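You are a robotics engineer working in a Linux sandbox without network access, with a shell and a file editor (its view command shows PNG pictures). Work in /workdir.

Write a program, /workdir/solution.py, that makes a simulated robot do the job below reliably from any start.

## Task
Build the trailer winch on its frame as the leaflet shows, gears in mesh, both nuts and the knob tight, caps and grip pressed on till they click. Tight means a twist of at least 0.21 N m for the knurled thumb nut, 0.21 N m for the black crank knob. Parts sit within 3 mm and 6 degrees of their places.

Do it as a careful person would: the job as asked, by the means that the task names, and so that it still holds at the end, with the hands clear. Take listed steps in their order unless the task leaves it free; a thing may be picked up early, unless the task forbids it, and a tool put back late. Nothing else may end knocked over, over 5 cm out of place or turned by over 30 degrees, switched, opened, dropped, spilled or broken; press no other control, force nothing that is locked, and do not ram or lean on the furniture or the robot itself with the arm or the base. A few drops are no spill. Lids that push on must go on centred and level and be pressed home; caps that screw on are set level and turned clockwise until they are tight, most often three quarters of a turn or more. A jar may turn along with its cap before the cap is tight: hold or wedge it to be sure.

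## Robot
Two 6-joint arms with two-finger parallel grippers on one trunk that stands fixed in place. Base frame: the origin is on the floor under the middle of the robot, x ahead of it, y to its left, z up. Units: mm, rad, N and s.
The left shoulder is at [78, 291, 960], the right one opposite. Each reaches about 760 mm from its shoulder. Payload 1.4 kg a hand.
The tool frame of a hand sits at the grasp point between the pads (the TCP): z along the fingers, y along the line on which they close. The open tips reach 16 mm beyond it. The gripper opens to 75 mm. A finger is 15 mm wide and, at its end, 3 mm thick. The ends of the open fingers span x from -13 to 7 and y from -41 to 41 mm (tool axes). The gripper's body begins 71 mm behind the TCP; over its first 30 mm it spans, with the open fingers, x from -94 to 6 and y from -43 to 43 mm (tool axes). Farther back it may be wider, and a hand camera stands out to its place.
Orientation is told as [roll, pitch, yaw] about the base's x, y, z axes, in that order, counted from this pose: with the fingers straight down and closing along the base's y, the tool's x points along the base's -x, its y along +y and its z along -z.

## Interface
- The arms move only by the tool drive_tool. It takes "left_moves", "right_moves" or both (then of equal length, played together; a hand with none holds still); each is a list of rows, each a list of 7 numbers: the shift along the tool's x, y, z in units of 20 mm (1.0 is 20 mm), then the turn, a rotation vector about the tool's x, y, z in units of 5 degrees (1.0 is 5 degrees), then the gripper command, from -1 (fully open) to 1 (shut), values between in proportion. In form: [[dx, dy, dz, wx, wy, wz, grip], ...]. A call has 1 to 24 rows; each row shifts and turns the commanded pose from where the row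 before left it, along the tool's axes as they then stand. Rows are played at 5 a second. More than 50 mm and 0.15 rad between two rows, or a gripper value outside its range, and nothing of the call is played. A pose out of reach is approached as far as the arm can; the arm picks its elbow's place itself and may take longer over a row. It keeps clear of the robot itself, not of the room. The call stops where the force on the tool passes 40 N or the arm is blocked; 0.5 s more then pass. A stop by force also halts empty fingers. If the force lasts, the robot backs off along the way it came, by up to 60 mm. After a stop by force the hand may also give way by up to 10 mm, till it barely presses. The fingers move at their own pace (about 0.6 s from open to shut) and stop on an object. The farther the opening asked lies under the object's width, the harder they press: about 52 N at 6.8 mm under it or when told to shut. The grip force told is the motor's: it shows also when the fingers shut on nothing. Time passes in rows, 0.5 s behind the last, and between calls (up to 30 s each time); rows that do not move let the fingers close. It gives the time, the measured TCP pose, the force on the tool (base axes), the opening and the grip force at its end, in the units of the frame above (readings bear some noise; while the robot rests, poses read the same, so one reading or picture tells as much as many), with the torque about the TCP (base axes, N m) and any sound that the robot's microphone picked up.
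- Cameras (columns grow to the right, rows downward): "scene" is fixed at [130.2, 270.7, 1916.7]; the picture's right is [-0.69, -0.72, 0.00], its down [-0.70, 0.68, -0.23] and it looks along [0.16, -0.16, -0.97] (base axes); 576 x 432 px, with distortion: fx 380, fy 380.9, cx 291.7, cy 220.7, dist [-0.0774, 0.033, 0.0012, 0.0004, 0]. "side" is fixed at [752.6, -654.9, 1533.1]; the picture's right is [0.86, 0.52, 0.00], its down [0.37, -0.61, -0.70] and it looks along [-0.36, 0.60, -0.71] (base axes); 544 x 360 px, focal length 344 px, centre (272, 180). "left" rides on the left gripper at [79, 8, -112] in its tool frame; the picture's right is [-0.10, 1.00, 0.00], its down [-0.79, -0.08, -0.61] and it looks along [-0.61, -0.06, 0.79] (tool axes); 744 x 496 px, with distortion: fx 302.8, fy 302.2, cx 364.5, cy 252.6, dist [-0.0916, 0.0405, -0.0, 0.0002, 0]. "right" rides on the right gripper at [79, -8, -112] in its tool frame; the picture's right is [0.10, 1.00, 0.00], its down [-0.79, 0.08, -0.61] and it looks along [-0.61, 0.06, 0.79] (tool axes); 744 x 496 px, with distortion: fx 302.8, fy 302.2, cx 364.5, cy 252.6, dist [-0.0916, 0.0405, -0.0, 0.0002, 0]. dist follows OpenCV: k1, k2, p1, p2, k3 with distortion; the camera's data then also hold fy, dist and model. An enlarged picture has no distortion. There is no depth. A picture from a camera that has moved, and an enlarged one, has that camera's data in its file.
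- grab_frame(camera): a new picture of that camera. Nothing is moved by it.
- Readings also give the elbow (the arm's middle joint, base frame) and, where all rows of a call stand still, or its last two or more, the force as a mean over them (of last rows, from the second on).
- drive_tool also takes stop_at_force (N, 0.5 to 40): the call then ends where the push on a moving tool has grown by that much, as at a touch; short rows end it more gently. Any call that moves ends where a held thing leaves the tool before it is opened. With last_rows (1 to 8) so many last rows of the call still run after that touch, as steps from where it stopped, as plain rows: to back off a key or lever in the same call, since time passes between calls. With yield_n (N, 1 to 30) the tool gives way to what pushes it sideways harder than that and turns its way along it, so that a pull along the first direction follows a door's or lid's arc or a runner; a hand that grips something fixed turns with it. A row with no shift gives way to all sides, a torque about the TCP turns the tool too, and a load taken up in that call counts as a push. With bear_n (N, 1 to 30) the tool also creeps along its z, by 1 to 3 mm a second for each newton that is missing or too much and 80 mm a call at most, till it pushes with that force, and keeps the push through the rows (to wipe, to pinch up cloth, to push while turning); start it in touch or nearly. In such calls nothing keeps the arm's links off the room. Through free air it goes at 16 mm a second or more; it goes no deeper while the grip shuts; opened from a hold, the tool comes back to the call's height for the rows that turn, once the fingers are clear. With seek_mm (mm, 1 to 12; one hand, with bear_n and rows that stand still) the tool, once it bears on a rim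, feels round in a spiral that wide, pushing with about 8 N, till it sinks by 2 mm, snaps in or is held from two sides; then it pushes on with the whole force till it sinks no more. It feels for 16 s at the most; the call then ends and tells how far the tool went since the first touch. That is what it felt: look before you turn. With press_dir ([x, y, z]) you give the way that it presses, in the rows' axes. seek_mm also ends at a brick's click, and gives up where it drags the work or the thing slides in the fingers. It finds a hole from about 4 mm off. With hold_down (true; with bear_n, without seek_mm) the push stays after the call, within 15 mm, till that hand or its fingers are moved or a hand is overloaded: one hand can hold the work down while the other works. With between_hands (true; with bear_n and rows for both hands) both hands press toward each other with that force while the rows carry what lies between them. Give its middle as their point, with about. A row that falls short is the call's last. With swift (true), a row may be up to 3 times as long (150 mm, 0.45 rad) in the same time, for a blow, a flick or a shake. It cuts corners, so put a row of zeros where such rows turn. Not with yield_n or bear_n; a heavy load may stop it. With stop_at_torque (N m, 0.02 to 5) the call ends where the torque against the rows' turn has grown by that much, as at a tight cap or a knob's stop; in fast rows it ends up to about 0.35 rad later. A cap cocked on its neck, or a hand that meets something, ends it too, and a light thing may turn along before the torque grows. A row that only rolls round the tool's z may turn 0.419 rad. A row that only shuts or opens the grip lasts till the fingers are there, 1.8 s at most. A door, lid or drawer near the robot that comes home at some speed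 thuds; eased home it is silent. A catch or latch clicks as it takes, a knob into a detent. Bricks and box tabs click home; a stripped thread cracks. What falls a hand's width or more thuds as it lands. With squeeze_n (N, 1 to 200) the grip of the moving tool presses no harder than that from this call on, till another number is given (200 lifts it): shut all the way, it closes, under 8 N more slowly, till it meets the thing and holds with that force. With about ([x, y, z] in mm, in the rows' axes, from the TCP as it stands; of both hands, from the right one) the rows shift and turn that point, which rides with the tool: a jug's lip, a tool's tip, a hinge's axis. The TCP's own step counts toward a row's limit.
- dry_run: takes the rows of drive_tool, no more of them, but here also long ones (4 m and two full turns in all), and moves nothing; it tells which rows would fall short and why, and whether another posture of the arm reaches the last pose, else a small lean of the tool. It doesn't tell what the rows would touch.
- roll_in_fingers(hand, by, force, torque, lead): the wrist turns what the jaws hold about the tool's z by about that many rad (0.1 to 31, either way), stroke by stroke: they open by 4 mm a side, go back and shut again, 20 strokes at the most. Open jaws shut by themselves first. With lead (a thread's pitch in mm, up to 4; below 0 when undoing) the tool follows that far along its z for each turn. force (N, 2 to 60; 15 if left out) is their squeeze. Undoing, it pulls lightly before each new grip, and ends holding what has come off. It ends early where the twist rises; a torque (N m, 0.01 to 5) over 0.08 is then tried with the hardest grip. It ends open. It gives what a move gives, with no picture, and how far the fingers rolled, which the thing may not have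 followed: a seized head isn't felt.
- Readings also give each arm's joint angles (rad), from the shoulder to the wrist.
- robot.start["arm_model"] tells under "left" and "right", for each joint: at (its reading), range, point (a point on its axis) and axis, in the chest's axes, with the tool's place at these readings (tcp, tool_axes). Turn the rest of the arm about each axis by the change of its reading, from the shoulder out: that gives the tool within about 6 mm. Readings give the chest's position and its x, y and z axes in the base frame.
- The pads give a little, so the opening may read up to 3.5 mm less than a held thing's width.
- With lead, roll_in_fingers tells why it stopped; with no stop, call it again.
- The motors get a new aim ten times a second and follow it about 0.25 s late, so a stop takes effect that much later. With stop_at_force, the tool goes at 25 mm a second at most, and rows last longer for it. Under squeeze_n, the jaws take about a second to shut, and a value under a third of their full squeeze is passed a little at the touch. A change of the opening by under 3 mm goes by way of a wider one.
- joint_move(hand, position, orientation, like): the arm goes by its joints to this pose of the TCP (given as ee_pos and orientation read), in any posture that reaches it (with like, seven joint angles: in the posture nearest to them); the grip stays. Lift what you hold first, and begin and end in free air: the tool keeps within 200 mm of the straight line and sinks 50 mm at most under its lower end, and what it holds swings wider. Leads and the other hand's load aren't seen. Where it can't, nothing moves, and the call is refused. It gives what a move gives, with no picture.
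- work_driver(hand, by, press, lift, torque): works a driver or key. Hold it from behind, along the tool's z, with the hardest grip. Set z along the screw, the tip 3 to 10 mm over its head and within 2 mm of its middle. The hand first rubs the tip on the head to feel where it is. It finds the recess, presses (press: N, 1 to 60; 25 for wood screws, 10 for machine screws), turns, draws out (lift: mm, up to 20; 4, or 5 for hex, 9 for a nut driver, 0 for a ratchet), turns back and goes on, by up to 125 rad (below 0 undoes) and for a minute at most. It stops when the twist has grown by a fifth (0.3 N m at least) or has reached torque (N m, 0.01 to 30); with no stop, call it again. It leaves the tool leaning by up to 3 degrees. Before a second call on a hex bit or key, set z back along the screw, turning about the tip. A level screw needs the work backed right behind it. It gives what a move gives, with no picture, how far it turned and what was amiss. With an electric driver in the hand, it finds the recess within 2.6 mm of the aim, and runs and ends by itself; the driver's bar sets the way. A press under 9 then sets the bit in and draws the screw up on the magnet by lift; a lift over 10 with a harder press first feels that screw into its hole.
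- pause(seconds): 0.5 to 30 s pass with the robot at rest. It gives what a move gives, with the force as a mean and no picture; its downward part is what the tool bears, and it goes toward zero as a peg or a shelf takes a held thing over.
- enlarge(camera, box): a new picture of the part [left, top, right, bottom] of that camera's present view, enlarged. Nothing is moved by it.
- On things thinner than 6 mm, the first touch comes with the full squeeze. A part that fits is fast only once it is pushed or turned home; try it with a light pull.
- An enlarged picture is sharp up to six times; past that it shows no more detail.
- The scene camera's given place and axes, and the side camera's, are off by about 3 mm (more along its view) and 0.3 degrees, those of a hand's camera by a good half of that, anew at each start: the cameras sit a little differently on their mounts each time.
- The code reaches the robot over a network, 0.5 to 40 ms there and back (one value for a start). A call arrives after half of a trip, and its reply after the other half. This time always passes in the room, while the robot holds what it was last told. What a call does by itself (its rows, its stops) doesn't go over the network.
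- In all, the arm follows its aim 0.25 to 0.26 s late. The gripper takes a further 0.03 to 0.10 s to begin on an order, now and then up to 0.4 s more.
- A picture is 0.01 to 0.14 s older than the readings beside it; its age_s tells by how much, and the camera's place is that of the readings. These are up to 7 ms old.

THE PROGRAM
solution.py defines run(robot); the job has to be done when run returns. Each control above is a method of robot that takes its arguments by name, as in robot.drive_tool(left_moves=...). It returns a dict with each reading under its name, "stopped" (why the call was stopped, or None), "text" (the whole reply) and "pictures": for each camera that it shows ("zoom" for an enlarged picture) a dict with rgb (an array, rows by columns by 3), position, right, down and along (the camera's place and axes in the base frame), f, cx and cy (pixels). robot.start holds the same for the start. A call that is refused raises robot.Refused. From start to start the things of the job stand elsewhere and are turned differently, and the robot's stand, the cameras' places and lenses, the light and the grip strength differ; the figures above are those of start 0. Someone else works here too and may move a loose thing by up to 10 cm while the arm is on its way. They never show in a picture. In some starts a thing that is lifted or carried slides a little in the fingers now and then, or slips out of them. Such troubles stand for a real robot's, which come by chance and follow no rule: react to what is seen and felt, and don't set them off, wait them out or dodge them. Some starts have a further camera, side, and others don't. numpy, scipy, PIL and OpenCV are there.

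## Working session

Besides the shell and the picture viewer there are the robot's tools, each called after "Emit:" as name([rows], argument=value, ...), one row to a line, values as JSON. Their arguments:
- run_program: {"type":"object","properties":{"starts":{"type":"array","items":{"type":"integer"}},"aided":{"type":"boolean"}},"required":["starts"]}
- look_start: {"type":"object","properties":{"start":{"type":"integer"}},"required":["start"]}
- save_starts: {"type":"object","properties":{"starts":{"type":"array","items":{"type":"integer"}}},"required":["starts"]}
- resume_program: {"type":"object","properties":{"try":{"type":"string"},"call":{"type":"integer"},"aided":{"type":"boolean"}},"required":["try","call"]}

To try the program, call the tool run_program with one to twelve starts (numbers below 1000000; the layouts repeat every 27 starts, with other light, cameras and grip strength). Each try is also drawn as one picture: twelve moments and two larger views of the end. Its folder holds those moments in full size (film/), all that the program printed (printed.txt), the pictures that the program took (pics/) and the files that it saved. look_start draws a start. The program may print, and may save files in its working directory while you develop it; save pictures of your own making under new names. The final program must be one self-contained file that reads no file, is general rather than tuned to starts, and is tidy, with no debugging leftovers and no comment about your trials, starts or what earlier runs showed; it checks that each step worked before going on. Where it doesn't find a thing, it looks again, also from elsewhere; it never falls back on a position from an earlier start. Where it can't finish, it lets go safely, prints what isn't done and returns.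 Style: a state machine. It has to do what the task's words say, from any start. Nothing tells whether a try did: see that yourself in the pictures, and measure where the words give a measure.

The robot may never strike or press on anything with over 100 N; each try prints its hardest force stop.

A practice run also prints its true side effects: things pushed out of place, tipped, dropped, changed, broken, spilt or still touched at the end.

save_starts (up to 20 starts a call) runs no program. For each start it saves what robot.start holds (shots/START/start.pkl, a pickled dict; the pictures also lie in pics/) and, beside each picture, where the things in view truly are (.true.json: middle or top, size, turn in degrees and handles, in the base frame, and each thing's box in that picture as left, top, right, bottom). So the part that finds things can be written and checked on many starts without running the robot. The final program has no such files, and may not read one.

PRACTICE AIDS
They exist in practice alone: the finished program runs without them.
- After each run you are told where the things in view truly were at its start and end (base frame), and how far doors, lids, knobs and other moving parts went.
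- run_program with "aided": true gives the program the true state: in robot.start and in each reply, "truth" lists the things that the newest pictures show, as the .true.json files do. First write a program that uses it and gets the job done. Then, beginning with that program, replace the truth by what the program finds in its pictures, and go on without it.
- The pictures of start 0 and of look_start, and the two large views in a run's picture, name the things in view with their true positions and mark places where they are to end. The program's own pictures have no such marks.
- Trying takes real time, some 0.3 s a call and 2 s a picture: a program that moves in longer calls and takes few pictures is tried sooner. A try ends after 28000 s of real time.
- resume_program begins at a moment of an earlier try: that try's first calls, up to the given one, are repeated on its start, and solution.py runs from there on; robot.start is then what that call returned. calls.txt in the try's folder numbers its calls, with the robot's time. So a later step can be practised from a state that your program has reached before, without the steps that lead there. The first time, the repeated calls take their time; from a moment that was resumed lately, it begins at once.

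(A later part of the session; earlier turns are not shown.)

```bash
cd /workdir; cat src/g_arm.py src/h_scene.py
```

```text
from f_tracker import *

# -------------------------------------------------------------------- arms
# The six joints: swing, shoulder, elbow, wrist pitch, wrist yaw, roll.

SIDES = {"left": 1, "right": -1}
LINKS = np.array([264.0, 252.24, 74.0])
ELBOW_KINK = 0.24017
WRIST_TO_TCP = np.array([44.0, 0.0, 166.3])
JOINT_AXES = np.array([(0, 0, 1), (0, 1, 0), (0, 1, 0), (0, 1, 0), (-1, 0, 0), (0, 0, 1)], float)
JOINT_LOW = np.array([-2.0, -0.9, 0.34, -1.536, -1.536, -2.059])
JOINT_HIGH = np.array([2.0, 2.059, 2.7, 1.536, 1.536, 2.059])
# Each link's mass in kg, and where it lies from the link's joint.
MASSES = ((1.2, (0, 0, 132)), (1.0, (0, 0, 126)), (0.45, (0, 0, 37)), (0.4, (0, 0, 20)),
          (0.6, (0, 0, 80)))
STIFFNESS = np.array([80, 80, 80, 10, 10, 10]) * 1e3    # N mm to a rad
FRICTION = np.array([7, 16, 13, 12, 12, 8]) * 1e-3       # as dead bands
FULL_OPENING = 75.0
# An arm's errors: joint offsets, bending under weight, shift and lean of its foot, link lengths,
# and what is left at the tool in the present posture.
OFFSETS, BENDING, FOOT, LENGTHS, REST = np.split(np.arange(24), [6, 10, 15, 18])
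REST_DOUBT = spread(0.4, 0.4, 0.4, 0.002, 0.002, 0.002)
ARM_DOUBT = block_diag(spread(0.6, 0.8, 1.0, 3.5, 2.8, 3.0) * DEG ** 2,
                       spread(0.3, 2, 3, 6) * 1e-6, spread(20, 12, 7, 0.014, 0.014),
                       spread(1, 1, 1), REST_DOUBT)


def chain(q, links=LINKS):
    """The poses of the six joints and of the tool, from the arm's foot."""
    frames = [pose(axes=rz(q[0]))]
    for shift, axes in (((20, 0, 0), ry(q[1])), ((0, 0, links[0]), ry(q[2] - ELBOW_KINK)),
                        ((0, 0, links[1]), ry(q[3] + ELBOW_KINK)), ((0, 0, links[2]), rx(-q[4])),
                        (0, rz(q[5])), (WRIST_TO_TCP, None)):
        frames.append(frames[-1] @ pose(shift, axes))
    return np.array(frames)


def joints_for(tool, links=LINKS):
    """The joint angles for a tool pose from the foot; the elbow is overbent if out of reach."""
    wrist = apply(tool, -WRIST_TO_TCP)
    swing = bearing(wrist)
    axes = rz(-swing) @ tool[:3, :3]
    pitch, yaw = np.arctan2(axes[0, 2], axes[2, 2]) % (2 * np.pi), np.arcsin(axes[1, 2].clip(-1, 1))
    roll = bearing((rx(yaw) @ ry(-pitch) @ axes)[:, 0])
    out = np.hypot(*wrist[:2]) - 20 - links[2] * np.sin(pitch)
    up = wrist[2] - links[2] * np.cos(pitch)
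    cosine = (out ** 2 + up ** 2 - links[0] ** 2 - links[1] ** 2) / (2 * links[0] * links[1])
    bend = np.arccos(np.clip(cosine, -1, 1))
    shoulder = np.arctan2(out, up) - np.arctan2(np.sin(bend), links[0] / links[1] + np.cos(bend))
    elbow = bend + ELBOW_KINK
    return np.array([swing, shoulder, elbow, pitch - shoulder - elbow, yaw, roll])


def jacobian(frames, point):
    axes = np.einsum("nij,nj->ni", frames[:6, :3, :3], JOINT_AXES)
    return np.hstack([np.cross(axes, point - frames[:6, :3, 3]), axes]).T


def weight_torques(frames):
    """What the arm's own weight puts on each joint, in N m."""
    axes = np.einsum("nij,nj->ni", frames[:6, :3, :3], JOINT_AXES)
    torques = np.zeros(6)
    for link, (mass, centre) in enumerate(MASSES, 1):
        lever = apply(frames[link], centre) - frames[:6, :3, 3]
        moment = lever[:, 0] * axes[:, 1] - lever[:, 1] * axes[:, 0]
        torques[:link + 1] += 9.81e-3 * mass * moment[:link + 1]
    return torques


def leeway(q):
    """How far the joints are from their limits."""
    return min((q - JOINT_LOW).min(), (JOINT_HIGH - q).min())


def tool_axes(heading, tilt):
    """Fingers that close level and lean from straight down toward the heading."""
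    return rz(heading) @ ry(-tilt) @ FINGERS_DOWN


class Stopped(Exception):
    """The arm has run into something."""


class Arm:
    def __init__(self, robot, hand, tracker):
        self.robot, self.hand, self.tracker = robot, hand, tracker
        self.side = SIDES[hand]
        self.foot = pose((60, 300 * self.side, 960))
        self.carrier = self.held = self.partner = None
        self.errors = np.zeros(len(ARM_DOUBT))
        self.errors[[1, *BENDING]] = -0.01, 0.0011, 0.0, 0.008, 0.01
        self.sag = np.zeros(6)
        self.lift, self.load_point = 0.0, np.zeros(3)    # the upward force it is to exert, and where
        self.opening, self.squeeze = FULL_OPENING, 200
        self.q, self.clicks = None, 0
        self.moving = self.adrift = False
        self.read(robot.start)
        self.command, self.aim = self.reading, self.q
        self.eye = Thing("camera", np.eye(4), self)
        self.lens = View(robot.start["pictures"][hand])
        self.mount = inv(self.reading) @ self.lens.camera
        tracker.enter(self, ARM_DOUBT)
        tracker.enter(self.eye, spread(1.7, 1.7, 1.7, 0.003, 0.003, 0.003))
        tracker.measure(tracker.slopes(self, None, pose(self.at))[:3],
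                        self.reading[:3, 3] - self.at, spread(10, 10, 8))

    # -- where it is

    def read(self, reply):
        self.width = reply[f"{self.hand}_grip_width"]
        self.force = np.array(reply[f"{self.hand}_contact_force"])
        self.torque = np.array(reply[f"{self.hand}_torque"])
        roll, pitch, yaw = reply[f"{self.hand}_orientation"]
        self.observe(pose(reply[f"{self.hand}_ee_pos"], rz(yaw) @ ry(pitch) @ rx(roll) @ FINGERS_DOWN))

    def observe(self, reading):
        self.reading = reading
        q = joints_for(inv(self.foot) @ reading)
        if self.q is not None:
            kept = np.exp(-norm(q - self.q) / 0.5)
            self.errors[REST] *= kept
            self.tracker.fade(self.tracker.slots[self][REST], kept, (1 - kept ** 2) * REST_DOUBT)
        self.q, self._slopes = q, None
        self.correct(0)

    def correct(self, step):
        self.errors = self.errors + step
        self.pose = self.frames(self.q)[-1]
        self.at = self.pose[:3, 3]

    def gripper(self, tool=None, width=None):
        tool = self.pose if tool is None else tool
        half = (self.width if width is None else width) / 2
        return [Thing("finger", tool @ pose((0, half, 0))), Thing("thumb", tool @ pose((0, -half, 0))),
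                Thing("palm", tool)]

    def slopes(self):
        if self._slopes is None:
            probes = np.sqrt(ARM_DOUBT) * 1e-3
            self._slopes = np.stack([
                step_of(self.frames(self.q, self.errors + d)[-1] @ inv(self.pose)) / d.max()
                for d in probes], 1)
        return self._slopes

    def true_foot(self, errors):
        return self.foot @ nudge(np.r_[errors[FOOT], 0])

    @staticmethod
    def joint_errors(q, errors):
        return errors[OFFSETS] + np.r_[0, errors[BENDING], 0] * weight_torques(chain(q))

    def frames(self, q, errors=None):
        """Where the joints and the tool truly are when the joints read so."""
        errors = self.errors if errors is None else errors
        frames = self.true_foot(errors) @ chain(q + self.joint_errors(q, errors),
                                                LINKS + errors[LENGTHS])
        frames[-1] = frames[-1] @ nudge(errors[REST])
        return frames

    def solve(self, tool):
        """What the joints read with the tool truly there; None if it is out of reach."""
        q = joints_for(inv(self.true_foot(self.errors)) @ tool @ inv(nudge(self.errors[REST])),
                       LINKS + self.errors[LENGTHS])
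        if q[2] <= ELBOW_KINK or leeway(q) < -0.15:
            return None
        q = q - self.joint_errors(q - self.errors[OFFSETS], self.errors)
        return q if leeway(q) > 0.01 else None

    def solve_near(self, tool):
        """The joints for that pose, drawn in toward the foot as far as is needed to reach it."""
        inward = unit((self.foot[:3, 3] - tool[:3, 3]) * (1, 1, 0))
        for distance in np.arange(0, 20) ** 2:
            q = self.solve(shifted(tool, inward * distance))
            if q is not None:
                return q
        return None

    def reach(self, tool):
        q = self.solve_near(tool)
        if q is None:
            raise Stopped("out of reach")
        return q

    # -- how it moves

    def command_for(self, q):
        """The pose to command, so that the soft joints rest at these angles under their load."""
        frames = chain(q)
        give = jacobian(frames, apply(frames[-1], self.load_point))[2] * self.lift / STIFFNESS
        return self.foot @ chain(np.clip(q - self.sag + give, JOINT_LOW, JOINT_HIGH))[-1]

    def row(self, step=np.zeros(6)):
        return np.r_[step / np.repeat([20, 5 * DEG], 3), 1 - 2 * self.opening / FULL_OPENING].tolist()

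    def rows_through(self, poses):
        return [self.row(step_of(inv(a) @ b)) for a, b in itertools.pairwise([self.command, *poses])]

    def commands(self, path):
        """A pose for each of these joint angles, and more between them where the step is long."""
        poses = [self.command]
        for goal in map(self.command_for, path):
            start = poses[-1]
            step = step_of(inv(start) @ goal)
            count = int(max(norm(step[:3]) / 49, norm(step[3:]) / 0.148)) + 1
            poses += [between(start, goal, (k + 1) / count) for k in range(count)]
        return poses[1:]

    def allows(self, path):
        """Whether the robot itself finds that way free."""
        few = path[::-(len(path) // 24 + 1)][::-1]
        try:
            reply = self.robot.dry_run(**{f"{self.hand}_moves": self.rows_through(map(self.command_for, few))})
        except self.robot.Refused:
            return False
        return "short" not in reply["text"]

    def take_in(self, reply):
        for arm in (self, self.partner):
            arm.read(reply)
            arm.clicks += "heard" in reply["text"] and "snap" in reply["text"].split("heard")[1]

    def drive(self, rows, **options):
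        reply = self.robot.drive_tool(**{f"{self.hand}_moves": rows}, squeeze_n=self.squeeze, **options)
        self.take_in(reply)
        self.moving = True
        if reply["stopped"] or "out of reach" in reply["text"]:
            self.command, self.aim, self.adrift = self.reading, self.q, True
            raise Stopped(reply["stopped"] or "out of reach")
        for row in rows:
            self.command = self.command @ nudge(row[:6] * np.repeat([20, 5 * DEG], 3))

    def anchor(self):
        """After a stop, makes the commanded pose exactly known again; in free air only."""
        if self.adrift:
            angles = Rotation.from_matrix(self.reading[:3, :3] @ FINGERS_DOWN).as_euler("xyz")
            command, self.adrift = self.reading, False
            with contextlib.suppress(self.robot.Refused):
                self.take_in(self.robot.joint_move(hand=self.hand, position=command[:3, 3].tolist(),
                                                   orientation=angles.tolist()))
                self.command, self.aim = command, self.q

    def play(self, path, **options):
        """Commands these joint angles."""
        rows = self.rows_through(self.commands(path))
        for first in range(0, len(rows), 24):
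            self.drive(rows[first:first + 24], **options)
        self.aim = path[-1]

    def rest(self):
        """Waits until the arm stands still."""
        for _ in range(4 * self.moving):
            before = self.reading
            self.take_in(self.robot.pause(seconds=0.5))
            if distance_between(before, self.reading, 150) < 1.5:
                break
        self.moving = False

    def follow(self, path):
        """Goes through these joint angles, each moving joint led by its dead band."""
        led, stuck, sense = [], self.q, np.zeros(6)
        for q in path:
            moving = np.abs(q - stuck) > 1.5e-3
            sense, stuck = np.where(moving, np.sign(q - stuck), sense), np.where(moving, q, stuck)
            led.append(q + 0.8 * FRICTION * sense)
        self.play([*led, led[-1]])
        self.aim = self.q

    def line(self, goal, stride):
        """The joint angles along the tool's straight way to that pose."""
        step = step_of(inv(self.pose) @ goal)
        count = int(max(norm(step[:3]) / stride, norm(step[3:]) / 0.1)) + 1
        path = [self.solve_near(between(self.pose, goal, (k + 1) / count)) for k in range(count)]
        return [q for q in path if q is not None] or [self.q]

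    def slide(self, goal, stride=12.0):
        self.follow(self.line(goal, stride))

    def shiver(self, q, rows=10):
        """A dying shiver, after which friction leaves the joints nearly where they are told."""
        swing = FRICTION * (1, 1, -1, 1, 1, 1)
        self.play([q + swing * (-1) ** (k + 1) * size
                   for k, size in enumerate(np.linspace(1.7, 0.7, rows))] + [q])

    def settle(self, goal, point=(0, 0, 0), above=0.0, within=0.7):
        """Comes to rest in free air where sinking by `above` would bring the point to its goal."""
        self.anchor()
        q, place = self.reach(goal), apply(goal, point)
        way = jacobian(self.frames(q), place)[:3, 1]
        q[1] += above / way[2]
        for attempt in range(6):
            off = apply(self.pose, point) - place
            miss = norm(off - way * off[2] / way[2])
            note("  settle", np.round((self.q - q) * 1e3, 1), "miss %.1f dz %.1f" % (miss, off[2] - above), np.round(self.sag * 1e3))
            turn = norm(rotvec(inv(goal) @ self.pose))
            if max(miss, 0.6 * abs(off[2] - above), 50 * turn) < within * max(1, 0.4 * attempt):
                break
            self.shiver(q)
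            self.sag += 0.7 * np.clip(self.q - q, -0.02, 0.02)
            self.sag = self.sag.clip(-0.04, 0.04)

    def sink(self, depth, slack=1.0):
        """Lowers the tool by the shoulder alone, which keeps what settle has gained."""
        shoulder, level = np.eye(6)[1], self.at[2] - depth
        q = self.q - shoulder * depth / jacobian(self.frames(self.q), self.at)[2, 1]
        for lead in (0.8, 1.05, 1.3):
            self.play([q + shoulder * FRICTION * lead] * 2)
            note("  sink", round(depth, 1), "left %.1f" % (self.at[2] - level))
            if self.at[2] < level + slack:
                break
        self.aim = self.q

    def grip(self, opening, squeeze=200):
        rows = self.rows_through(self.commands([self.aim]))[-23:]
        self.opening, self.squeeze = np.clip(opening, 0, FULL_OPENING), squeeze
        self.drive(rows + [self.row()])
from g_arm import *

# ------------------------------------------------------------------- scene

FOOT_HEIGHTS = {"frame": FRAME_HEIGHT, "plate": 14.0, "washer": 19.0, "shaft": 4.0}
PAIRS = ("washer", "nut", "tube")
ENOUGH = 0.2    # the support from which a thing counts as seen


def standing_doubt(kind, shift):
    """The doubt about a thing that stands upright within about that shift of its place."""
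    turn = shift / np.ptp(SHAPES[kind].bounds[:, 0]) if kind in PERIODS else 1e-3
    return spread(shift, shift, 0.15, 0.001, 0.001, turn)


def corners_of(thing):
    return apply(thing.pose, list(itertools.product(*thing.shape.bounds.T)))


def sight_floor(view, points):
    """A pivot on the line of sight to these points, and the errors that one picture leaves there."""
    centre = points.mean(0)
    sight = centre - view.camera[:3, 3]
    across = unit(np.cross(view.camera[:3, 1], sight))
    pivot = pose(centre, np.c_[across, np.cross(unit(sight), across), unit(sight)])
    size = np.sqrt(np.mean(norm(points - centre) ** 2))
    error = np.hypot(0.12, 0.25 * norm(sight) / view.focal[0])
    return pivot, spread(1, 1, 0.7 * norm(sight) / size, 1.5 / size, 1.5 / size, 1 / size) * error ** 2


class Scene:
    """What is known of the bench and the arms, and the looking that keeps it true."""

    def __init__(self, robot):
        self.robot = robot
        self.tracker = Tracker()
        self.arms = [Arm(robot, hand, self.tracker) for hand in SIDES]
        self.arms[1].partner, self.arms[0].partner = self.arms
        self.things = []
        self.leaflet = self.corners = None

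    def all(self, *kinds):
        return [thing for thing in self.things if thing.kind in kinds]

    def one(self, kind):
        return self.all(kind)[0]

    def add(self, thing, doubt):
        self.things.append(thing)
        self.tracker.enter(thing, doubt)

    def obstacles(self, *left_out):
        fixed = [self.leaflet, Thing("trunk", np.eye(4))]
        return [thing for thing in self.things + fixed if thing and thing not in left_out]

    def screens(self):
        """All that may hide something from a camera."""
        return self.things + [piece for arm in self.arms for piece in arm.gripper()]

    # -- the camera overhead

    def overhead(self):
        whole = View(self.robot.grab_frame(camera="scene")["pictures"]["scene"])
        ground = np.mgrid[200:841:20, -560:801:20, 740:801:60].reshape(3, -1).T
        at = whole.pixels(ground)
        at, size = at[whole.inside(at, 0)], whole.size // 4
        low, tiles = np.floor(at.min(0)), []
        for cell in np.unique((at - low) // (size - 4), axis=0):
            corner = np.clip(low + cell * (size - 4) - 2, 0, whole.size - size)
            tiles.append(self.enlarge("scene", np.r_[corner, corner + size]))
        return overhead_map(whole, tiles)

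    def enlarge(self, camera, box):
        reply = self.robot.enlarge(camera=camera, box=[int(edge) for edge in box])
        return View(reply["pictures"]["zoom"])

    def survey(self):
        """Finds all that is not built in or held; tells which kinds are missing."""
        view = self.overhead()
        free, self.corners, self.leaflet = find_bench(view)
        loose = [t for t in self.all(*MARKS) if t.carrier is None and t.kind not in ("frame", "block")]
        missing = []
        for thing in self.all(*MARKS, "shaft"):
            if thing not in loose:
                cover(view, free, thing)
        for kind in MARKS:
            known = [thing for thing in loose if thing.kind == kind]
            wanted = 1 + (kind in PAIRS) - len(self.all(kind)) + len(known)
            found = find(view, kind, free, BENCH_Z + FOOT_HEIGHTS.get(kind, 0), wanted) if wanted else []
            for thing in found:
                cover(view, free, thing)
            self.renew(known, found)
            missing += [kind] * (wanted - len(found))
        if not self.all("stand") and not {"washer", "plate", "block"} & set(missing):
            self.add_holders()
        return missing

    def renew(self, known, found):
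        """Puts the things found in the place of those known, the nearest for each."""
        for new in found:
            thing = min(known, key=lambda old: norm(old.at - new.at), default=new)
            if thing is new:
                self.things.append(thing)
            else:
                known.remove(thing)
            thing.local = new.local
            self.tracker.enter(thing, standing_doubt(thing.kind, 1.5))
        for thing in known:
            self.things.remove(thing)

    def add_holders(self):
        """Adds what follows from the things found: the holders, and the shaft in its block."""
        a, b = (washer.at for washer in self.all("washer"))
        stand = upright(*(a + b)[:2] / 2, BENCH_Z, bearing(a - b))
        self.add(Thing("stand", stand), standing_doubt("stand", 1.5))
        rack = raised(self.one("plate").pose, -FOOT_HEIGHTS["plate"])
        self.add(Thing("rack", rack), standing_doubt("rack", 2.0))
        shaft = Thing("shaft", pose(UP * FOOT_HEIGHTS["shaft"]), self.one("block"))
        self.add(shaft, spread(0.4, 0.4, 0.3, 0.01, 0.01, 0.01))

    # -- the cameras on the hands

    def picture(self, arm, points=None):
        """A hand's picture, enlarged round these points; and its camera's pose on the eye."""
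        view, lens = None, arm.lens
        arm.rest()
        arm.partner.rest()
        if points is not None:
            at = lens.lens(apply(inv(arm.eye.pose @ arm.mount), points)).clip(0, lens.size)
            half = lens.size * np.clip(((np.ptp(at, axis=0) + 16) / lens.size).max(), 1 / 6, 1) / 2
            middle = np.clip((at.min(0) + at.max(0)) / 2, half, lens.size - half)
            if half[0] < 0.35 * lens.size[0]:
                view = self.enlarge(arm.hand, np.r_[middle - half, middle + half])
        view = view or View(self.robot.grab_frame(camera=arm.hand)["pictures"][arm.hand])
        arm.observe(view.camera @ inv(arm.mount))
        view.eye, view.mount = arm.eye, arm.mount
        view.screens = [t for t in self.screens() if t.kind != "palm" or norm(t.at - arm.at) > 1]
        return self.aimed(view)

    @staticmethod
    def aimed(view):
        view.camera = view.eye.pose @ view.mount
        return view

    def match(self, view, things, extra=None):
        """Fits the things, as one body, to the picture. Gives the support and what to accept."""
        points, ways, _ = self.aimed(view).edges_of(things, view.screens)
        if len(points) < 12:
            return 0.0, None
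        pivot, floor = sight_floor(view, points)
        slopes = np.mean([self.tracker.slopes(thing, view.eye, pivot) for thing in things], 0)
        doubt = self.tracker.expect(slopes) + floor * len(things)
        if extra is not None:
            carry = adjoint(inv(pivot) @ things[0].pose)
            doubt = doubt + carry @ extra @ carry.T
        fit = align(view, points, ways, pivot, doubt, search(view, points, ways, pivot, doubt))
        oddness = fit.step @ np.linalg.solve(doubt, fit.step)
        note("   fit", [t.kind for t in things][:2], len(points), "sup %.2f odd %.1f" % (fit.support, oddness),
             fit.step * (1, 1, 1, 57.3, 57.3, 57.3), "wide" if extra is not None else "")
        return fit.support - 0.002 * oddness, (slopes, fit.step, doubt, fit.spread)

    def sight(self, view, thing, extra=None):
        """Updates on the thing if it shows; `extra` is how far it may have moved unnoticed."""
        support, finding = self.match(view, [thing])
        if extra is not None:
            wider, other = self.match(view, [thing], extra)
            if wider > max(ENOUGH, 1.12 * support + 0.02):
                self.tracker.loosen(thing, extra)
                self.tracker.accept(*other)
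                self.tracker.loosen(thing, extra / 16)
                support, finding = self.match(view, [thing])
        if support > ENOUGH:
            self.tracker.accept(*finding)
        return support

    def find_turn(self, view, thing):
        """Turns the thing's model about its axis until it fits the picture best."""
        period, start = PERIODS[thing.kind], thing.pose
        count = int(period / (12 * DEG)) + 1
        self.tracker.loosen(thing, spread(0, 0, 0, 0, 0, period / count / 3))
        tries = []
        for yaw in np.arange(count) * period / count:
            self.tracker.hand_over(thing, thing.carrier, start @ pose(axes=rz(wrap(yaw, period))))
            tries.append((self.match(view, [thing])[0], thing.pose))
        self.tracker.hand_over(thing, thing.carrier, max(tries, key=lambda t: t[0])[1])

    def look_at(self, arm, thing, extra=None, any_turn=False):
        view = self.picture(arm, corners_of(thing))
        if any_turn:
            self.find_turn(view, thing)
        support = self.sight(view, thing, extra)
        show(self.aimed(view), [thing])  # DEV
        return support > ENOUGH

    def look_around(self, arm, together=False):
        """Takes the arm's bearings from all that stands in its wide view."""
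        view = self.picture(arm)
        standing = [t for t in self.things if t.carrier is None and t.kind not in ("rack", "shaft")]
        if together:
            support, finding = self.match(view, standing)
            if support > 0.5 * ENOUGH:
                self.tracker.accept(*finding)
        owner = self.aimed(view).edges_of(standing, view.screens)[2]
        counts = np.bincount(owner, minlength=len(standing))
        supports = {standing[i]: self.sight(view, standing[i]) for i in np.argsort(-counts) if counts[i] > 30}
        show(self.aimed(view), standing)  # DEV
        return supports

    def look_at_fingers(self, arm):
        """Learns how the camera sits on its hand."""
        fingers = arm.gripper()[:2]
        edges = [(apply(f.pose, f.shape.rims[:, 0]), f.shape.rims[:, 1] @ f.pose[:3, :3].T) for f in fingers]
        points, ways = (np.vstack(part) for part in zip(*edges))
        view = self.picture(arm, points)
        pivot, floor = sight_floor(view, points)
        slopes = self.tracker.slopes(arm, arm.eye, pivot)
        doubt = self.tracker.expect(slopes) + floor
        fit = align(view, points, ways, pivot, doubt, search(view, points, ways, pivot, doubt))
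        note("fingers", arm.hand, fit.support, fit.step)
        if fit.support > ENOUGH:
            self.tracker.accept(slopes, fit.step, doubt, fit.spread)
```

```bash
cd /workdir; cat src/i_routes.py src/j_plans.py src/k_steps.py
```

```text
from h_scene import *


# ------------------------------------------------------ clearance and routes

def skin(shape, stride):
    """Points all over a shape's solids."""
    def ticks(low, high):
        return np.linspace(low, high, int((high - low) / stride) + 2)

    points = []
    for box in shape.boxes:
        grid = np.array(list(itertools.product(*map(ticks, box[:3], box[3:]))))
        points.append(grid[np.any((grid == box[:3]) | (grid == box[3:]), 1)])
    for x, y, radius, foot, top in shape.rods:
        rim = polar(radius, ticks(0, 2 * np.pi * radius) / radius, (x, y))
        points.append([(*p, z) for p in rim for z in ticks(foot, top)])
    return np.vstack(points)


def finger_skin():
    points = []
    for z in (16, 12, 8, 3, -3, -10, -17, -25, -33, -42, -52, -66):
        back, thick = (np.interp(-z, -FINGER[:, 0], FINGER[:, k]) for k in (1, 2))
        for x in np.linspace(back, 7, int((7 - back) / 7) + 3):
            points += [(x, y, z) for y in np.linspace(0, thick, 2 + int(thick / 8) * (x in (back, 7)))]
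    return np.array(points)


FINGER_SKIN = finger_skin()
PALM_SKIN = skin(SHAPES["palm"], 11)
# The joint that each ball rides on (6 is the tool), its centre there, and its radius.
ARM_BALLS = np.array([
    *((1, 0, 0, z, 52) for z in range(60, 241, 60)),
    *((2, 0, 0, z, 52) for z in range(0, 251, 50)), (3, -66, 0, 80, 38), (5, 0, 0, 0, 42),
    (5, 0, 0, 50, 40), *((6, x, y, -72, 26) for x in (-78, -12) for y in (-46, 0, 46)),
    (6, 86, 0, -123, 30), (6, 40, 0, -115, 26), *((6, x, y, z, 22) for x, z in ((-22, -30), (0, 0))
                                                  for y in (-28, 28))])
ARMS_APART = 15.0
PARKED = np.array([1.5, 0.05, 1.68, 1.4, 0, 0])


@functools.cache
def part_skin(kind):
    return skin(SHAPES[kind], 8)


def gripper_skin(width):
    finger = FINGER_SKIN + (0, width / 2, 0)
    return np.vstack([finger, finger * (1, -1, 1), PALM_SKIN])


def clearance(points, things, horizon=40.0):
    """The least distance between the points and the things, if it is under the horizon."""
    least = horizon
    for thing in things:
        local = apply(inv(thing.pose), points)
        low, high = thing.shape.bounds
        reach = max(least, 0)
        near = local[np.all((local > low - reach) & (local < high + reach), 1)]
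        if len(near):
            least = min(least, thing.shape.distance(near).min())
    return least


def balls(frames):
    """Balls, as centre and radius, that hold the forearm, the wrist and the gripper."""
    joints = frames[ARM_BALLS[:, 0]]
    centres = np.einsum("nij,nj->ni", joints[:, :3, :3], ARM_BALLS[:, 1:4]) + joints[:, :3, 3]
    return np.c_[centres, ARM_BALLS[:, 4]]


def gap_between(a, b):
    return (cdist(a[:, :3], b[:, :3]) - a[:, 3:] - b[:, 3]).min()


def swept(arm, path):
    """The balls that the arm fills on its way: truly, and, far aside, as the robot reckons."""
    aside = raised(arm.foot, 5000)
    return np.vstack([balls(frames) for q in path for frames in (arm.frames(q), aside @ chain(q))])


def partner_balls(arm):
    other = arm.partner
    out = swept(other, [other.q])
    if other.held:
        load = apply(other.held.pose, part_skin(other.held.kind))[::5]
        out = np.vstack([out, np.c_[load, np.zeros(len(load))]])
    return out


def column(arm, tool, height):
    """The joints along the way straight up from a pose."""
    count = int(height / 25) + 1
    path = [arm.solve_near(raised(tool, height * k / count)) for k in range(1, count + 1)]
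    return [q for q in path if q is not None] if height else []


def sweep(a, b):
    """Joint angles from one posture to another, in rows that start and end gently."""
    frames = [chain(q)[-1] for q in np.linspace(a, b, 5)]
    steps = np.array([step_of(inv(p) @ q) for p, q in itertools.pairwise(frames)])
    count = int(4 * max(norm(steps[:, :3]).max() / 38, norm(steps[:, 3:]).max() / 0.13)) + 1
    shares = (np.arange(count + 1) + 0.5).clip(max=count) / count
    return list(a + (b - a) * shares[:, None])


def plan_route(scene, arm, goal):
    """A way up, across and down to these joint angles."""
    cloud = gripper_skin(max(arm.width, arm.opening))[::3]
    if arm.held:
        cloud = np.vstack([cloud, apply(arm.held.local, part_skin(arm.held.kind))])
    things = scene.obstacles(arm.held)
    start, end = arm.pose, arm.frames(goal)[-1]

    def room(q):
        points = apply(arm.frames(q)[-1], cloud)
        return min(clearance(points, things), points[:, 2].min() - BENCH_Z)

    choices = []
    for level in (0, *range(810, 1100, 35)):
        up = [arm.q, *column(arm, start, max(level - start[2, 3], 0))]
        down = [goal, *column(arm, end, max(level - end[2, 3], 0))]
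        across = sweep(up[-1], down[-1])
        checked = np.linspace(up[-1], down[-1], 2 * len(across))
        wanted = min(22.0, 4 + norm(start[:3, 3] - end[:3, 3]) / 4 + 100 * norm(goal - arm.q))
        choices.append((min(map(room, checked)), up[1:] + across + down[-2::-1]))
        if choices[-1][0] >= wanted:
            break
    note("  route", arm.hand, np.round([c[0] for c in choices]))
    return max(choices, key=lambda choice: choice[0])[1]


def parked(arm):
    return PARKED * (arm.side, 1, 1, 1, 1, 1)


def make_way(scene, arm, keep_off):
    """Draws the arm back toward its parking place until it is clear of these balls."""
    if gap_between(swept(arm, [arm.q]), keep_off) > ARMS_APART:
        return
    other = partner_balls(arm)
    away = unit((arm.at - arm.partner.at) * (1, 1, 0))
    if gap_between(swept(arm, plan_route(scene, arm, parked(arm))), other) < 5:
        arm.slide(shifted(arm.pose, 50 * away + 30 * UP), 25)
    path = plan_route(scene, arm, parked(arm))
    clear = [gap_between(swept(arm, [q]), keep_off) > ARMS_APART + 20 for q in path[:-1]] + [True]
    note("  make way", arm.hand, clear.index(True) + 1, "of", len(path))
    arm.follow(path[:clear.index(True) + 1])


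def travel(scene, arm, goal, then=()):
    """Takes the arm to these joint angles; the other one makes way for that and for what follows."""
    arm.anchor()
    path = plan_route(scene, arm, goal)
    make_way(scene, arm.partner, swept(arm, [*path, *then]))
    arm.follow(path)
from i_routes import *


# ------------------------------------------------------------------- plans

@dataclass(frozen=True)
class Hold:
    """A way to take a part: where the fingertips go, its width there, and the hand's headings."""
    tips: tuple
    width: float
    headings: range = range(0, 360, 15)
    short: float = 0.0        # by how much the pads stay short of the part's middle
    makeshift: bool = False   # it only serves to bring the part nearer


HOLDS = {
    "washer": [Hold((0, 0, -4.5), 32)],
    "drum": [Hold((0, 0, 24), 54)],
    "cheek": [Hold((0, 0, 3.8), 25.7)],
    "shaft": [Hold((0, 0, 80), 14, range(0, 360, 12))],
    "ring": [Hold((0, 0, 2), 35, range(15, 360, 30))],
    "pawl": [Hold((0, 0, 2), 18, range(0, 360, 180)), Hold((-13, 0, 2), 44, range(90, 360, 180))],
    "yellow cap": [Hold((0, 0, 2.5), 16)],
    "tube": [Hold((0, 0, 48), 19)],
    "plate": [Hold((0, 0, -5), 48, range(0, 360, 180))],
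    "bush": [Hold((0, 0, 4.5), 27)],
    "nut": [Hold((0, 0, 3), 28.4)],
    "blue cap": [Hold((0, 0, 3), 22)],
    "crank": [Hold((58, 0, 2), 23, range(0, 360, 180)), Hold((*CRANK_PIN, 20), 10, makeshift=True),
              Hold((*CRANK_PIN, 30), 10, short=3, makeshift=True)],
    "knob": [Hold((0, 0, 3), 32, range(0, 360, 36))],
    "grip": [Hold((0, 0, 38), 25)],
}
for small in ("cheek", "ring", "yellow cap", "bush", "nut", "blue cap", "knob"):
    HOLDS[small] += [Hold(full.tips, full.width, short=3 + share * full.width, makeshift=True)
                     for full in HOLDS[small] for share in (0.1, 0.28)]
TILTS = (-20, -10, 0, 10, 20, 30, 35, 40, 45, 49, 52, 57, 62)
WEIGHTS = dict(drum=4.7, cheek=1.0, shaft=1.7, tube=0.8, plate=2.5, crank=2.0, ring=0.5, nut=0.5)    # N
ELBOW_ROOM = 18.0    # how much wider than a part the fingers open to take it


@dataclass(eq=False)
class Grasp:
    arm: Arm
    hold: Hold
    tilt: float
    tool: np.ndarray    # the tool's pose on the part

    @property
    def opening(self):
        return min(self.hold.width + ELBOW_ROOM, FULL_OPENING)


@dataclass
class Move:
    """Take a part with this grasp and bring it to that pose."""
    grasp: Grasp
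    target: np.ndarray
    cost: float
    final: bool


def tool_at(tips, heading, tilt, short=0.0):
    """The tool's pose with its lowest corner at that height and its pads on that upright."""
    axes = tool_axes(heading, tilt)
    offset = axes @ (np.clip(1 + 5 * tilt, -4, 6), 0, 16)
    offset[2] = min(axes[2] @ (x, 0, 16) for x in (-5, 7))
    return pose(tips - offset - rz(heading)[:, 0] * short, axes)


def grasps_of(scene, kind):
    return [Grasp(arm, hold, tilt * DEG, tool_at(hold.tips, heading * DEG, tilt * DEG, hold.short))
            for arm in scene.arms for hold in HOLDS[kind] for heading in hold.headings
            for tilt in TILTS if tilt > 45 or not hold.short]


def strain(arm, *tools):
    """A cost that grows as the joints come near their limits at any of these poses."""
    cost = 0.0
    for tool in tools:
        q = arm.solve(tool)
        if q is None:
            return np.inf
        near = max(0.0, 1 - leeway(q) / 0.15) ** 2 + max(0.0, 1 - (q[2] - JOINT_LOW[2]) / 0.4) ** 2
        cost = max(cost, 3 * near + 0.15 * (q[4] ** 2 + 0.3 * q[5] ** 2))
    return cost


def room_for(tool, width, things):
    """How clear the gripper is of the bench and the things, but for what is under its very tips."""
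    points = apply(tool, gripper_skin(width))
    tips = points[:len(FINGER_SKIN), 2].min()
    points[:-len(PALM_SKIN), 2] = np.maximum(points[:-len(PALM_SKIN), 2], tips + 4)
    return min(clearance(points, things, 15.0), points[-len(PALM_SKIN):, 2].min() - BENCH_Z + 5)


def crowding(room):
    return 8 / room - 8 / 15 if room > 1.5 else np.inf


def neighbours(scene, point, *left_out):
    return [t for t in scene.obstacles(*left_out) if t.shape.distance(apply(inv(t.pose), [point]))[0] < 220]


def drop_height(tool, width, things, depth):
    """How far above its seat a part must be let go to keep the gripper clear; and the room there."""
    heights = np.linspace(depth, 0, int(depth / 9) + 3)
    lowest, least = np.inf, 15.0
    for height in heights:
        room = min(room_for(raised(tool, height), width + spare, things) for spare in (0, 7))
        if room < 3:
            break
        lowest, least = height, min(least, room)
    return lowest, least


def cost_table(poses, grasps, cost):
    """The cost of each grasp at each pose; tool poses that come up again are reckoned once."""
    known, table = {}, np.zeros((len(poses), len(grasps)))
    tools = np.array(poses)[:, None] @ np.array([grasp.tool for grasp in grasps])
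    keys = tools.round(2) + 0.0
    for i, j in np.ndindex(table.shape):
        key = grasps[j].arm, keys[i, j].tobytes()
        if key not in known:
            known[key] = cost(grasps[j], tools[i, j])
        table[i, j] = known[key]
    return table


def free_spots(scene, thing, toward):
    """Poses on the open bench at which to set the thing down on its way to that point."""
    others = scene.obstacles(thing)
    grid = np.mgrid[260:640:20, -460:560:20, BENCH_Z + 5:BENCH_Z + 6].reshape(3, -1).T
    rim = scene.corners.astype(np.float32)
    room = np.min([t.shape.distance(apply(inv(t.pose), grid)) for t in others]
                  + [[cv2.pointPolygonTest(rim, point[:2], True) for point in grid]], 0)
    feet = [min((arm.foot[:2, 3] for arm in scene.arms), key=lambda foot: norm(foot - end[:2]))
            for end in (thing.at, toward)]
    both = [arm.foot[:2, 3] for arm in scene.arms]
    tips, poses = np.multiply(HOLDS[thing.kind][0].tips, (1, 1, 0)), []
    merits = [np.minimum(room, 65) - 0.15 * np.maximum(cdist(grid[:, :2], pair).max(1), 400)
              for pair in (feet, both)]
    for merit in merits * 4:
        spot = grid[np.argmax(np.where(room > 30, merit, -np.inf))]
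        room[norm(grid - spot) < 65] = 0
        for yaw in np.arange(0, 360, 15) * DEG:
            place = upright(*spot[:2], BENCH_Z, yaw) @ pose(-tips)
            points = apply(place, part_skin(thing.kind))
            if clearance(points, others, 16) > 15 and all(
                    cv2.pointPolygonTest(rim, point[:2], True) > 15 for point in points[::5]):
                poses.append(place)
    return poses


def plan_move(scene, thing, seats, depth, drop_cost, tilt_cost, seat_costs=0.0):
    """The best way to bring the thing to one of its seats, or on its way there."""
    grasps = grasps_of(scene, thing.kind)
    tilts = np.array([grasp.tilt for grasp in grasps]) ** 2
    around = functools.cache(lambda x, y: neighbours(scene, (x, y, BENCH_Z + 30), thing))

    def standing(grasp, tool):
        cost = strain(grasp.arm, tool)
        if cost == np.inf:
            return cost
        things = around(*tool[:2, 3] // 40 * 40 + 20)
        room = min(room_for(raised(tool, h), grasp.opening, things) for h in (0, 30))
        return cost + crowding(room) + 0.7 * grasp.hold.makeshift + (grasp.hold.short / 6) ** 2

    def seated(grasp, tool):
        cost = np.inf if grasp.hold.makeshift else strain(grasp.arm, raised(tool, depth + 8), tool)
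        if cost == np.inf:
            return cost
        drop, room = drop_height(tool, grasp.hold.width, around(*seats[0][:2, 3]), depth)
        return cost + drop * drop_cost + 0.5 * crowding(room) if drop < depth else np.inf

    take = cost_table([thing.pose], grasps, standing)[0]
    put = cost_table(seats, grasps, seated) + tilt_cost * tilts + np.reshape(seat_costs, (-1, 1))
    seat, best = np.unravel_index(np.argmin(take + put), put.shape)
    move = Move(grasps[best], seats[seat], (take + put).min(), True)
    note("plan", thing.kind, "take %.1f put %.1f direct %.1f" % (take.min(), put.min(), move.cost))
    detour = 2.5
    if move.cost > take.min() + put.min() + detour + 0.5 and thing.kind not in FOOT_HEIGHTS:
        spots = free_spots(scene, thing, seats[0][:3, 3])
        there = cost_table(spots, grasps, standing)
        total = take + 0.5 * tilts + there + (there + put.min(0)).min(1)[:, None] + detour
        spot, best = np.unravel_index(np.argmin(total), total.shape)
        if total.min() < move.cost:
            move = Move(grasps[best], spots[spot], total.min(), False)
    note("  ->", move.grasp.arm.hand, "tilt %.0f cost %.1f" % (move.grasp.tilt / DEG, move.cost), move.final,
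         "heading %.0f %.0f" % tuple(bearing(-(p @ move.grasp.tool)[:, 0]) / DEG for p in (thing.pose, move.target)),
         thing.at, move.target[:3, 3])
    return move


def vantage(scene, arm, points, screens, keep_off, other_eye=None):
    """A way to where the arm sees these points well, across the other eye's line."""
    centre = points.mean(0)
    things = scene.obstacles()
    screens = [t for t in screens if norm(t.at - centre) < 260]
    cloud = gripper_skin(FULL_OPENING)[::4]

    def promise(q):
        sight = centre - (arm.frames(q)[-1] @ arm.mount)[:3, 3]
        across = 1 if other_eye is None else norm(np.cross(unit(sight), unit(centre - other_eye)))
        return across / (norm(sight) + 150)

    def share(q):
        frames = arm.frames(q)
        camera, gripper = frames[-1] @ arm.mount, apply(frames[-1], cloud)
        if (gap_between(swept(arm, [q]), keep_off) < ARMS_APART + 10 or gripper[:, 2].min() < BENCH_Z + 35
                or clearance(gripper, things) < 25
                or not arm.lens.inside(arm.lens.lens(apply(inv(camera), centre)), 40)):
            return 0.0
        hidden = [t.shape.hides(apply(inv(t.pose), points), apply(inv(t.pose), camera[:3, 3]), 0)
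                  for t in screens + arm.gripper(frames[-1], FULL_OPENING)[:2]]
        return (1 - np.any(hidden, 0).mean()) ** 2

    options, straight = [], bearing(centre - arm.foot[:3, 3])
    for turn, dip, distance, off_axis in itertools.product(
            np.arange(-75, 76, 15) * DEG, np.array([15, 27, 42]) * DEG,
            (190, 240, 300, 370, 450, 550), np.array([15, 45]) * DEG):
        axes = tool_axes(straight + turn, np.pi / 2 - dip - off_axis)
        eye = centre - distance * (rz(straight + turn) @ ry(dip))[:, 0]
        options.append(arm.solve(pose(eye - axes @ arm.mount[:3, 3], axes)))
    best, merit = None, 1.25 * promise(arm.q) * share(arm.q)
    for q in sorted((q for q in options if q is not None and leeway(q) > 0.12), key=promise, reverse=True):
        if promise(q) <= merit:
            break
        value = promise(q) * share(q)
        if value > 1.03 * merit:
            path = plan_route(scene, arm, q)
            if gap_between(swept(arm, path), partner_balls(arm)) > ARMS_APART and arm.allows(path):
                best, merit = path, value
    note("  vantage", arm.hand, "moves" if best is not None else "stays", "%.2f" % (merit * 400))
    return best
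from j_plans import *


# ------------------------------------------------------------- the leaflet

@dataclass(frozen=True)
class Step:
    kind: str
    guide: str          # the thing whose pin or hole it goes on
    at: tuple           # that pin's place on the guide
    seat: float         # the height of the part's foot on the guide when it is home
    mouth: float        # and where it first meets the pin
    fix: str = ""       # how it is made fast
    drop_cost: float = 0.02

    @property
    def depth(self):
        return self.mouth - self.seat


STEPS = (
    Step("washer", "frame", AXLE, 0, 83.5),
    Step("drum", "frame", AXLE, 2.5, 83.5, drop_cost=0.2),
    Step("cheek", "frame", AXLE, 53.5, 83.5),
    Step("washer", "frame", AXLE, 65.5, 83.5),
    Step("shaft", "frame", BEARING, -14, 0, drop_cost=1),
    Step("ring", "shaft", (0, 0), 26, 130, drop_cost=0.05),
    Step("pawl", "frame", PAWL_POST, 12, 29.6, drop_cost=0.2),
    Step("yellow cap", "frame", PAWL_POST, 22, 29.6, "press", 1),
    Step("tube", "frame", LEFT_STUD, 0, 84.7),
    Step("tube", "frame", RIGHT_STUD, 0, 84.7),
    Step("plate", "frame", (0, 0), 70, 84.7, drop_cost=0.5),
    Step("bush", "shaft", (0, 0), 84, 130, drop_cost=0.1),
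    Step("nut", "frame", LEFT_STUD, 74, 84.7, "screw", 0.3),
    Step("nut", "frame", RIGHT_STUD, 74, 84.7, "screw", 0.3),
    Step("blue cap", "frame", AXLE, 74, 83.5, "press", 0.3),
    Step("crank", "shaft", (0, 0), 110, 130, drop_cost=0.5),
    Step("knob", "shaft", (0, 0), 120, 130, "screw", 0.3),
    Step("grip", "crank", CRANK_PIN, 10, 50, "press", 1),
)
PAWL_YAW = 2.5 * DEG


def seat_of(scene, step, yaw=0.0):
    return scene.one(step.guide).pose @ upright(*step.at, step.seat, yaw)


def meshing_yaw(scene):
    """A turn of the shaft on the frame at which its teeth fall between the drum's."""
    drum = yaw_of(inv(scene.one("frame").pose) @ scene.one("drum").pose)
    return wrap(-4 * drum, 36 * DEG)


def seat_yaws(scene, step):
    """The turns on its guide in which the part may sit, and what speaks against each."""
    if step.kind == "shaft":
        yaws = meshing_yaw(scene) + np.arange(0, 360, 36) * DEG
        return yaws, 3 * np.abs(wrap(yaws, 60 * DEG))
    if step.kind == "crank":
        shaft = yaw_of(inv(scene.one("frame").pose) @ scene.one("shaft").pose)
        return [wrap(shaft, 60 * DEG) - shaft], 0.0
    fixed = {"pawl": [PAWL_YAW], "plate": [0.0], "ring": np.arange(0, 360, 60) * DEG,
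             "knob": np.arange(0, 360, 12) * DEG}
    return fixed.get(step.kind, np.arange(0, 360, 15) * DEG), 0.0


def plan_step(scene, step, thing):
    yaws, costs = seat_yaws(scene, step)
    return plan_move(scene, thing, [seat_of(scene, step, yaw) for yaw in yaws], step.depth,
                     step.drop_cost, 2.5 if step.fix else 1.0, costs)
```

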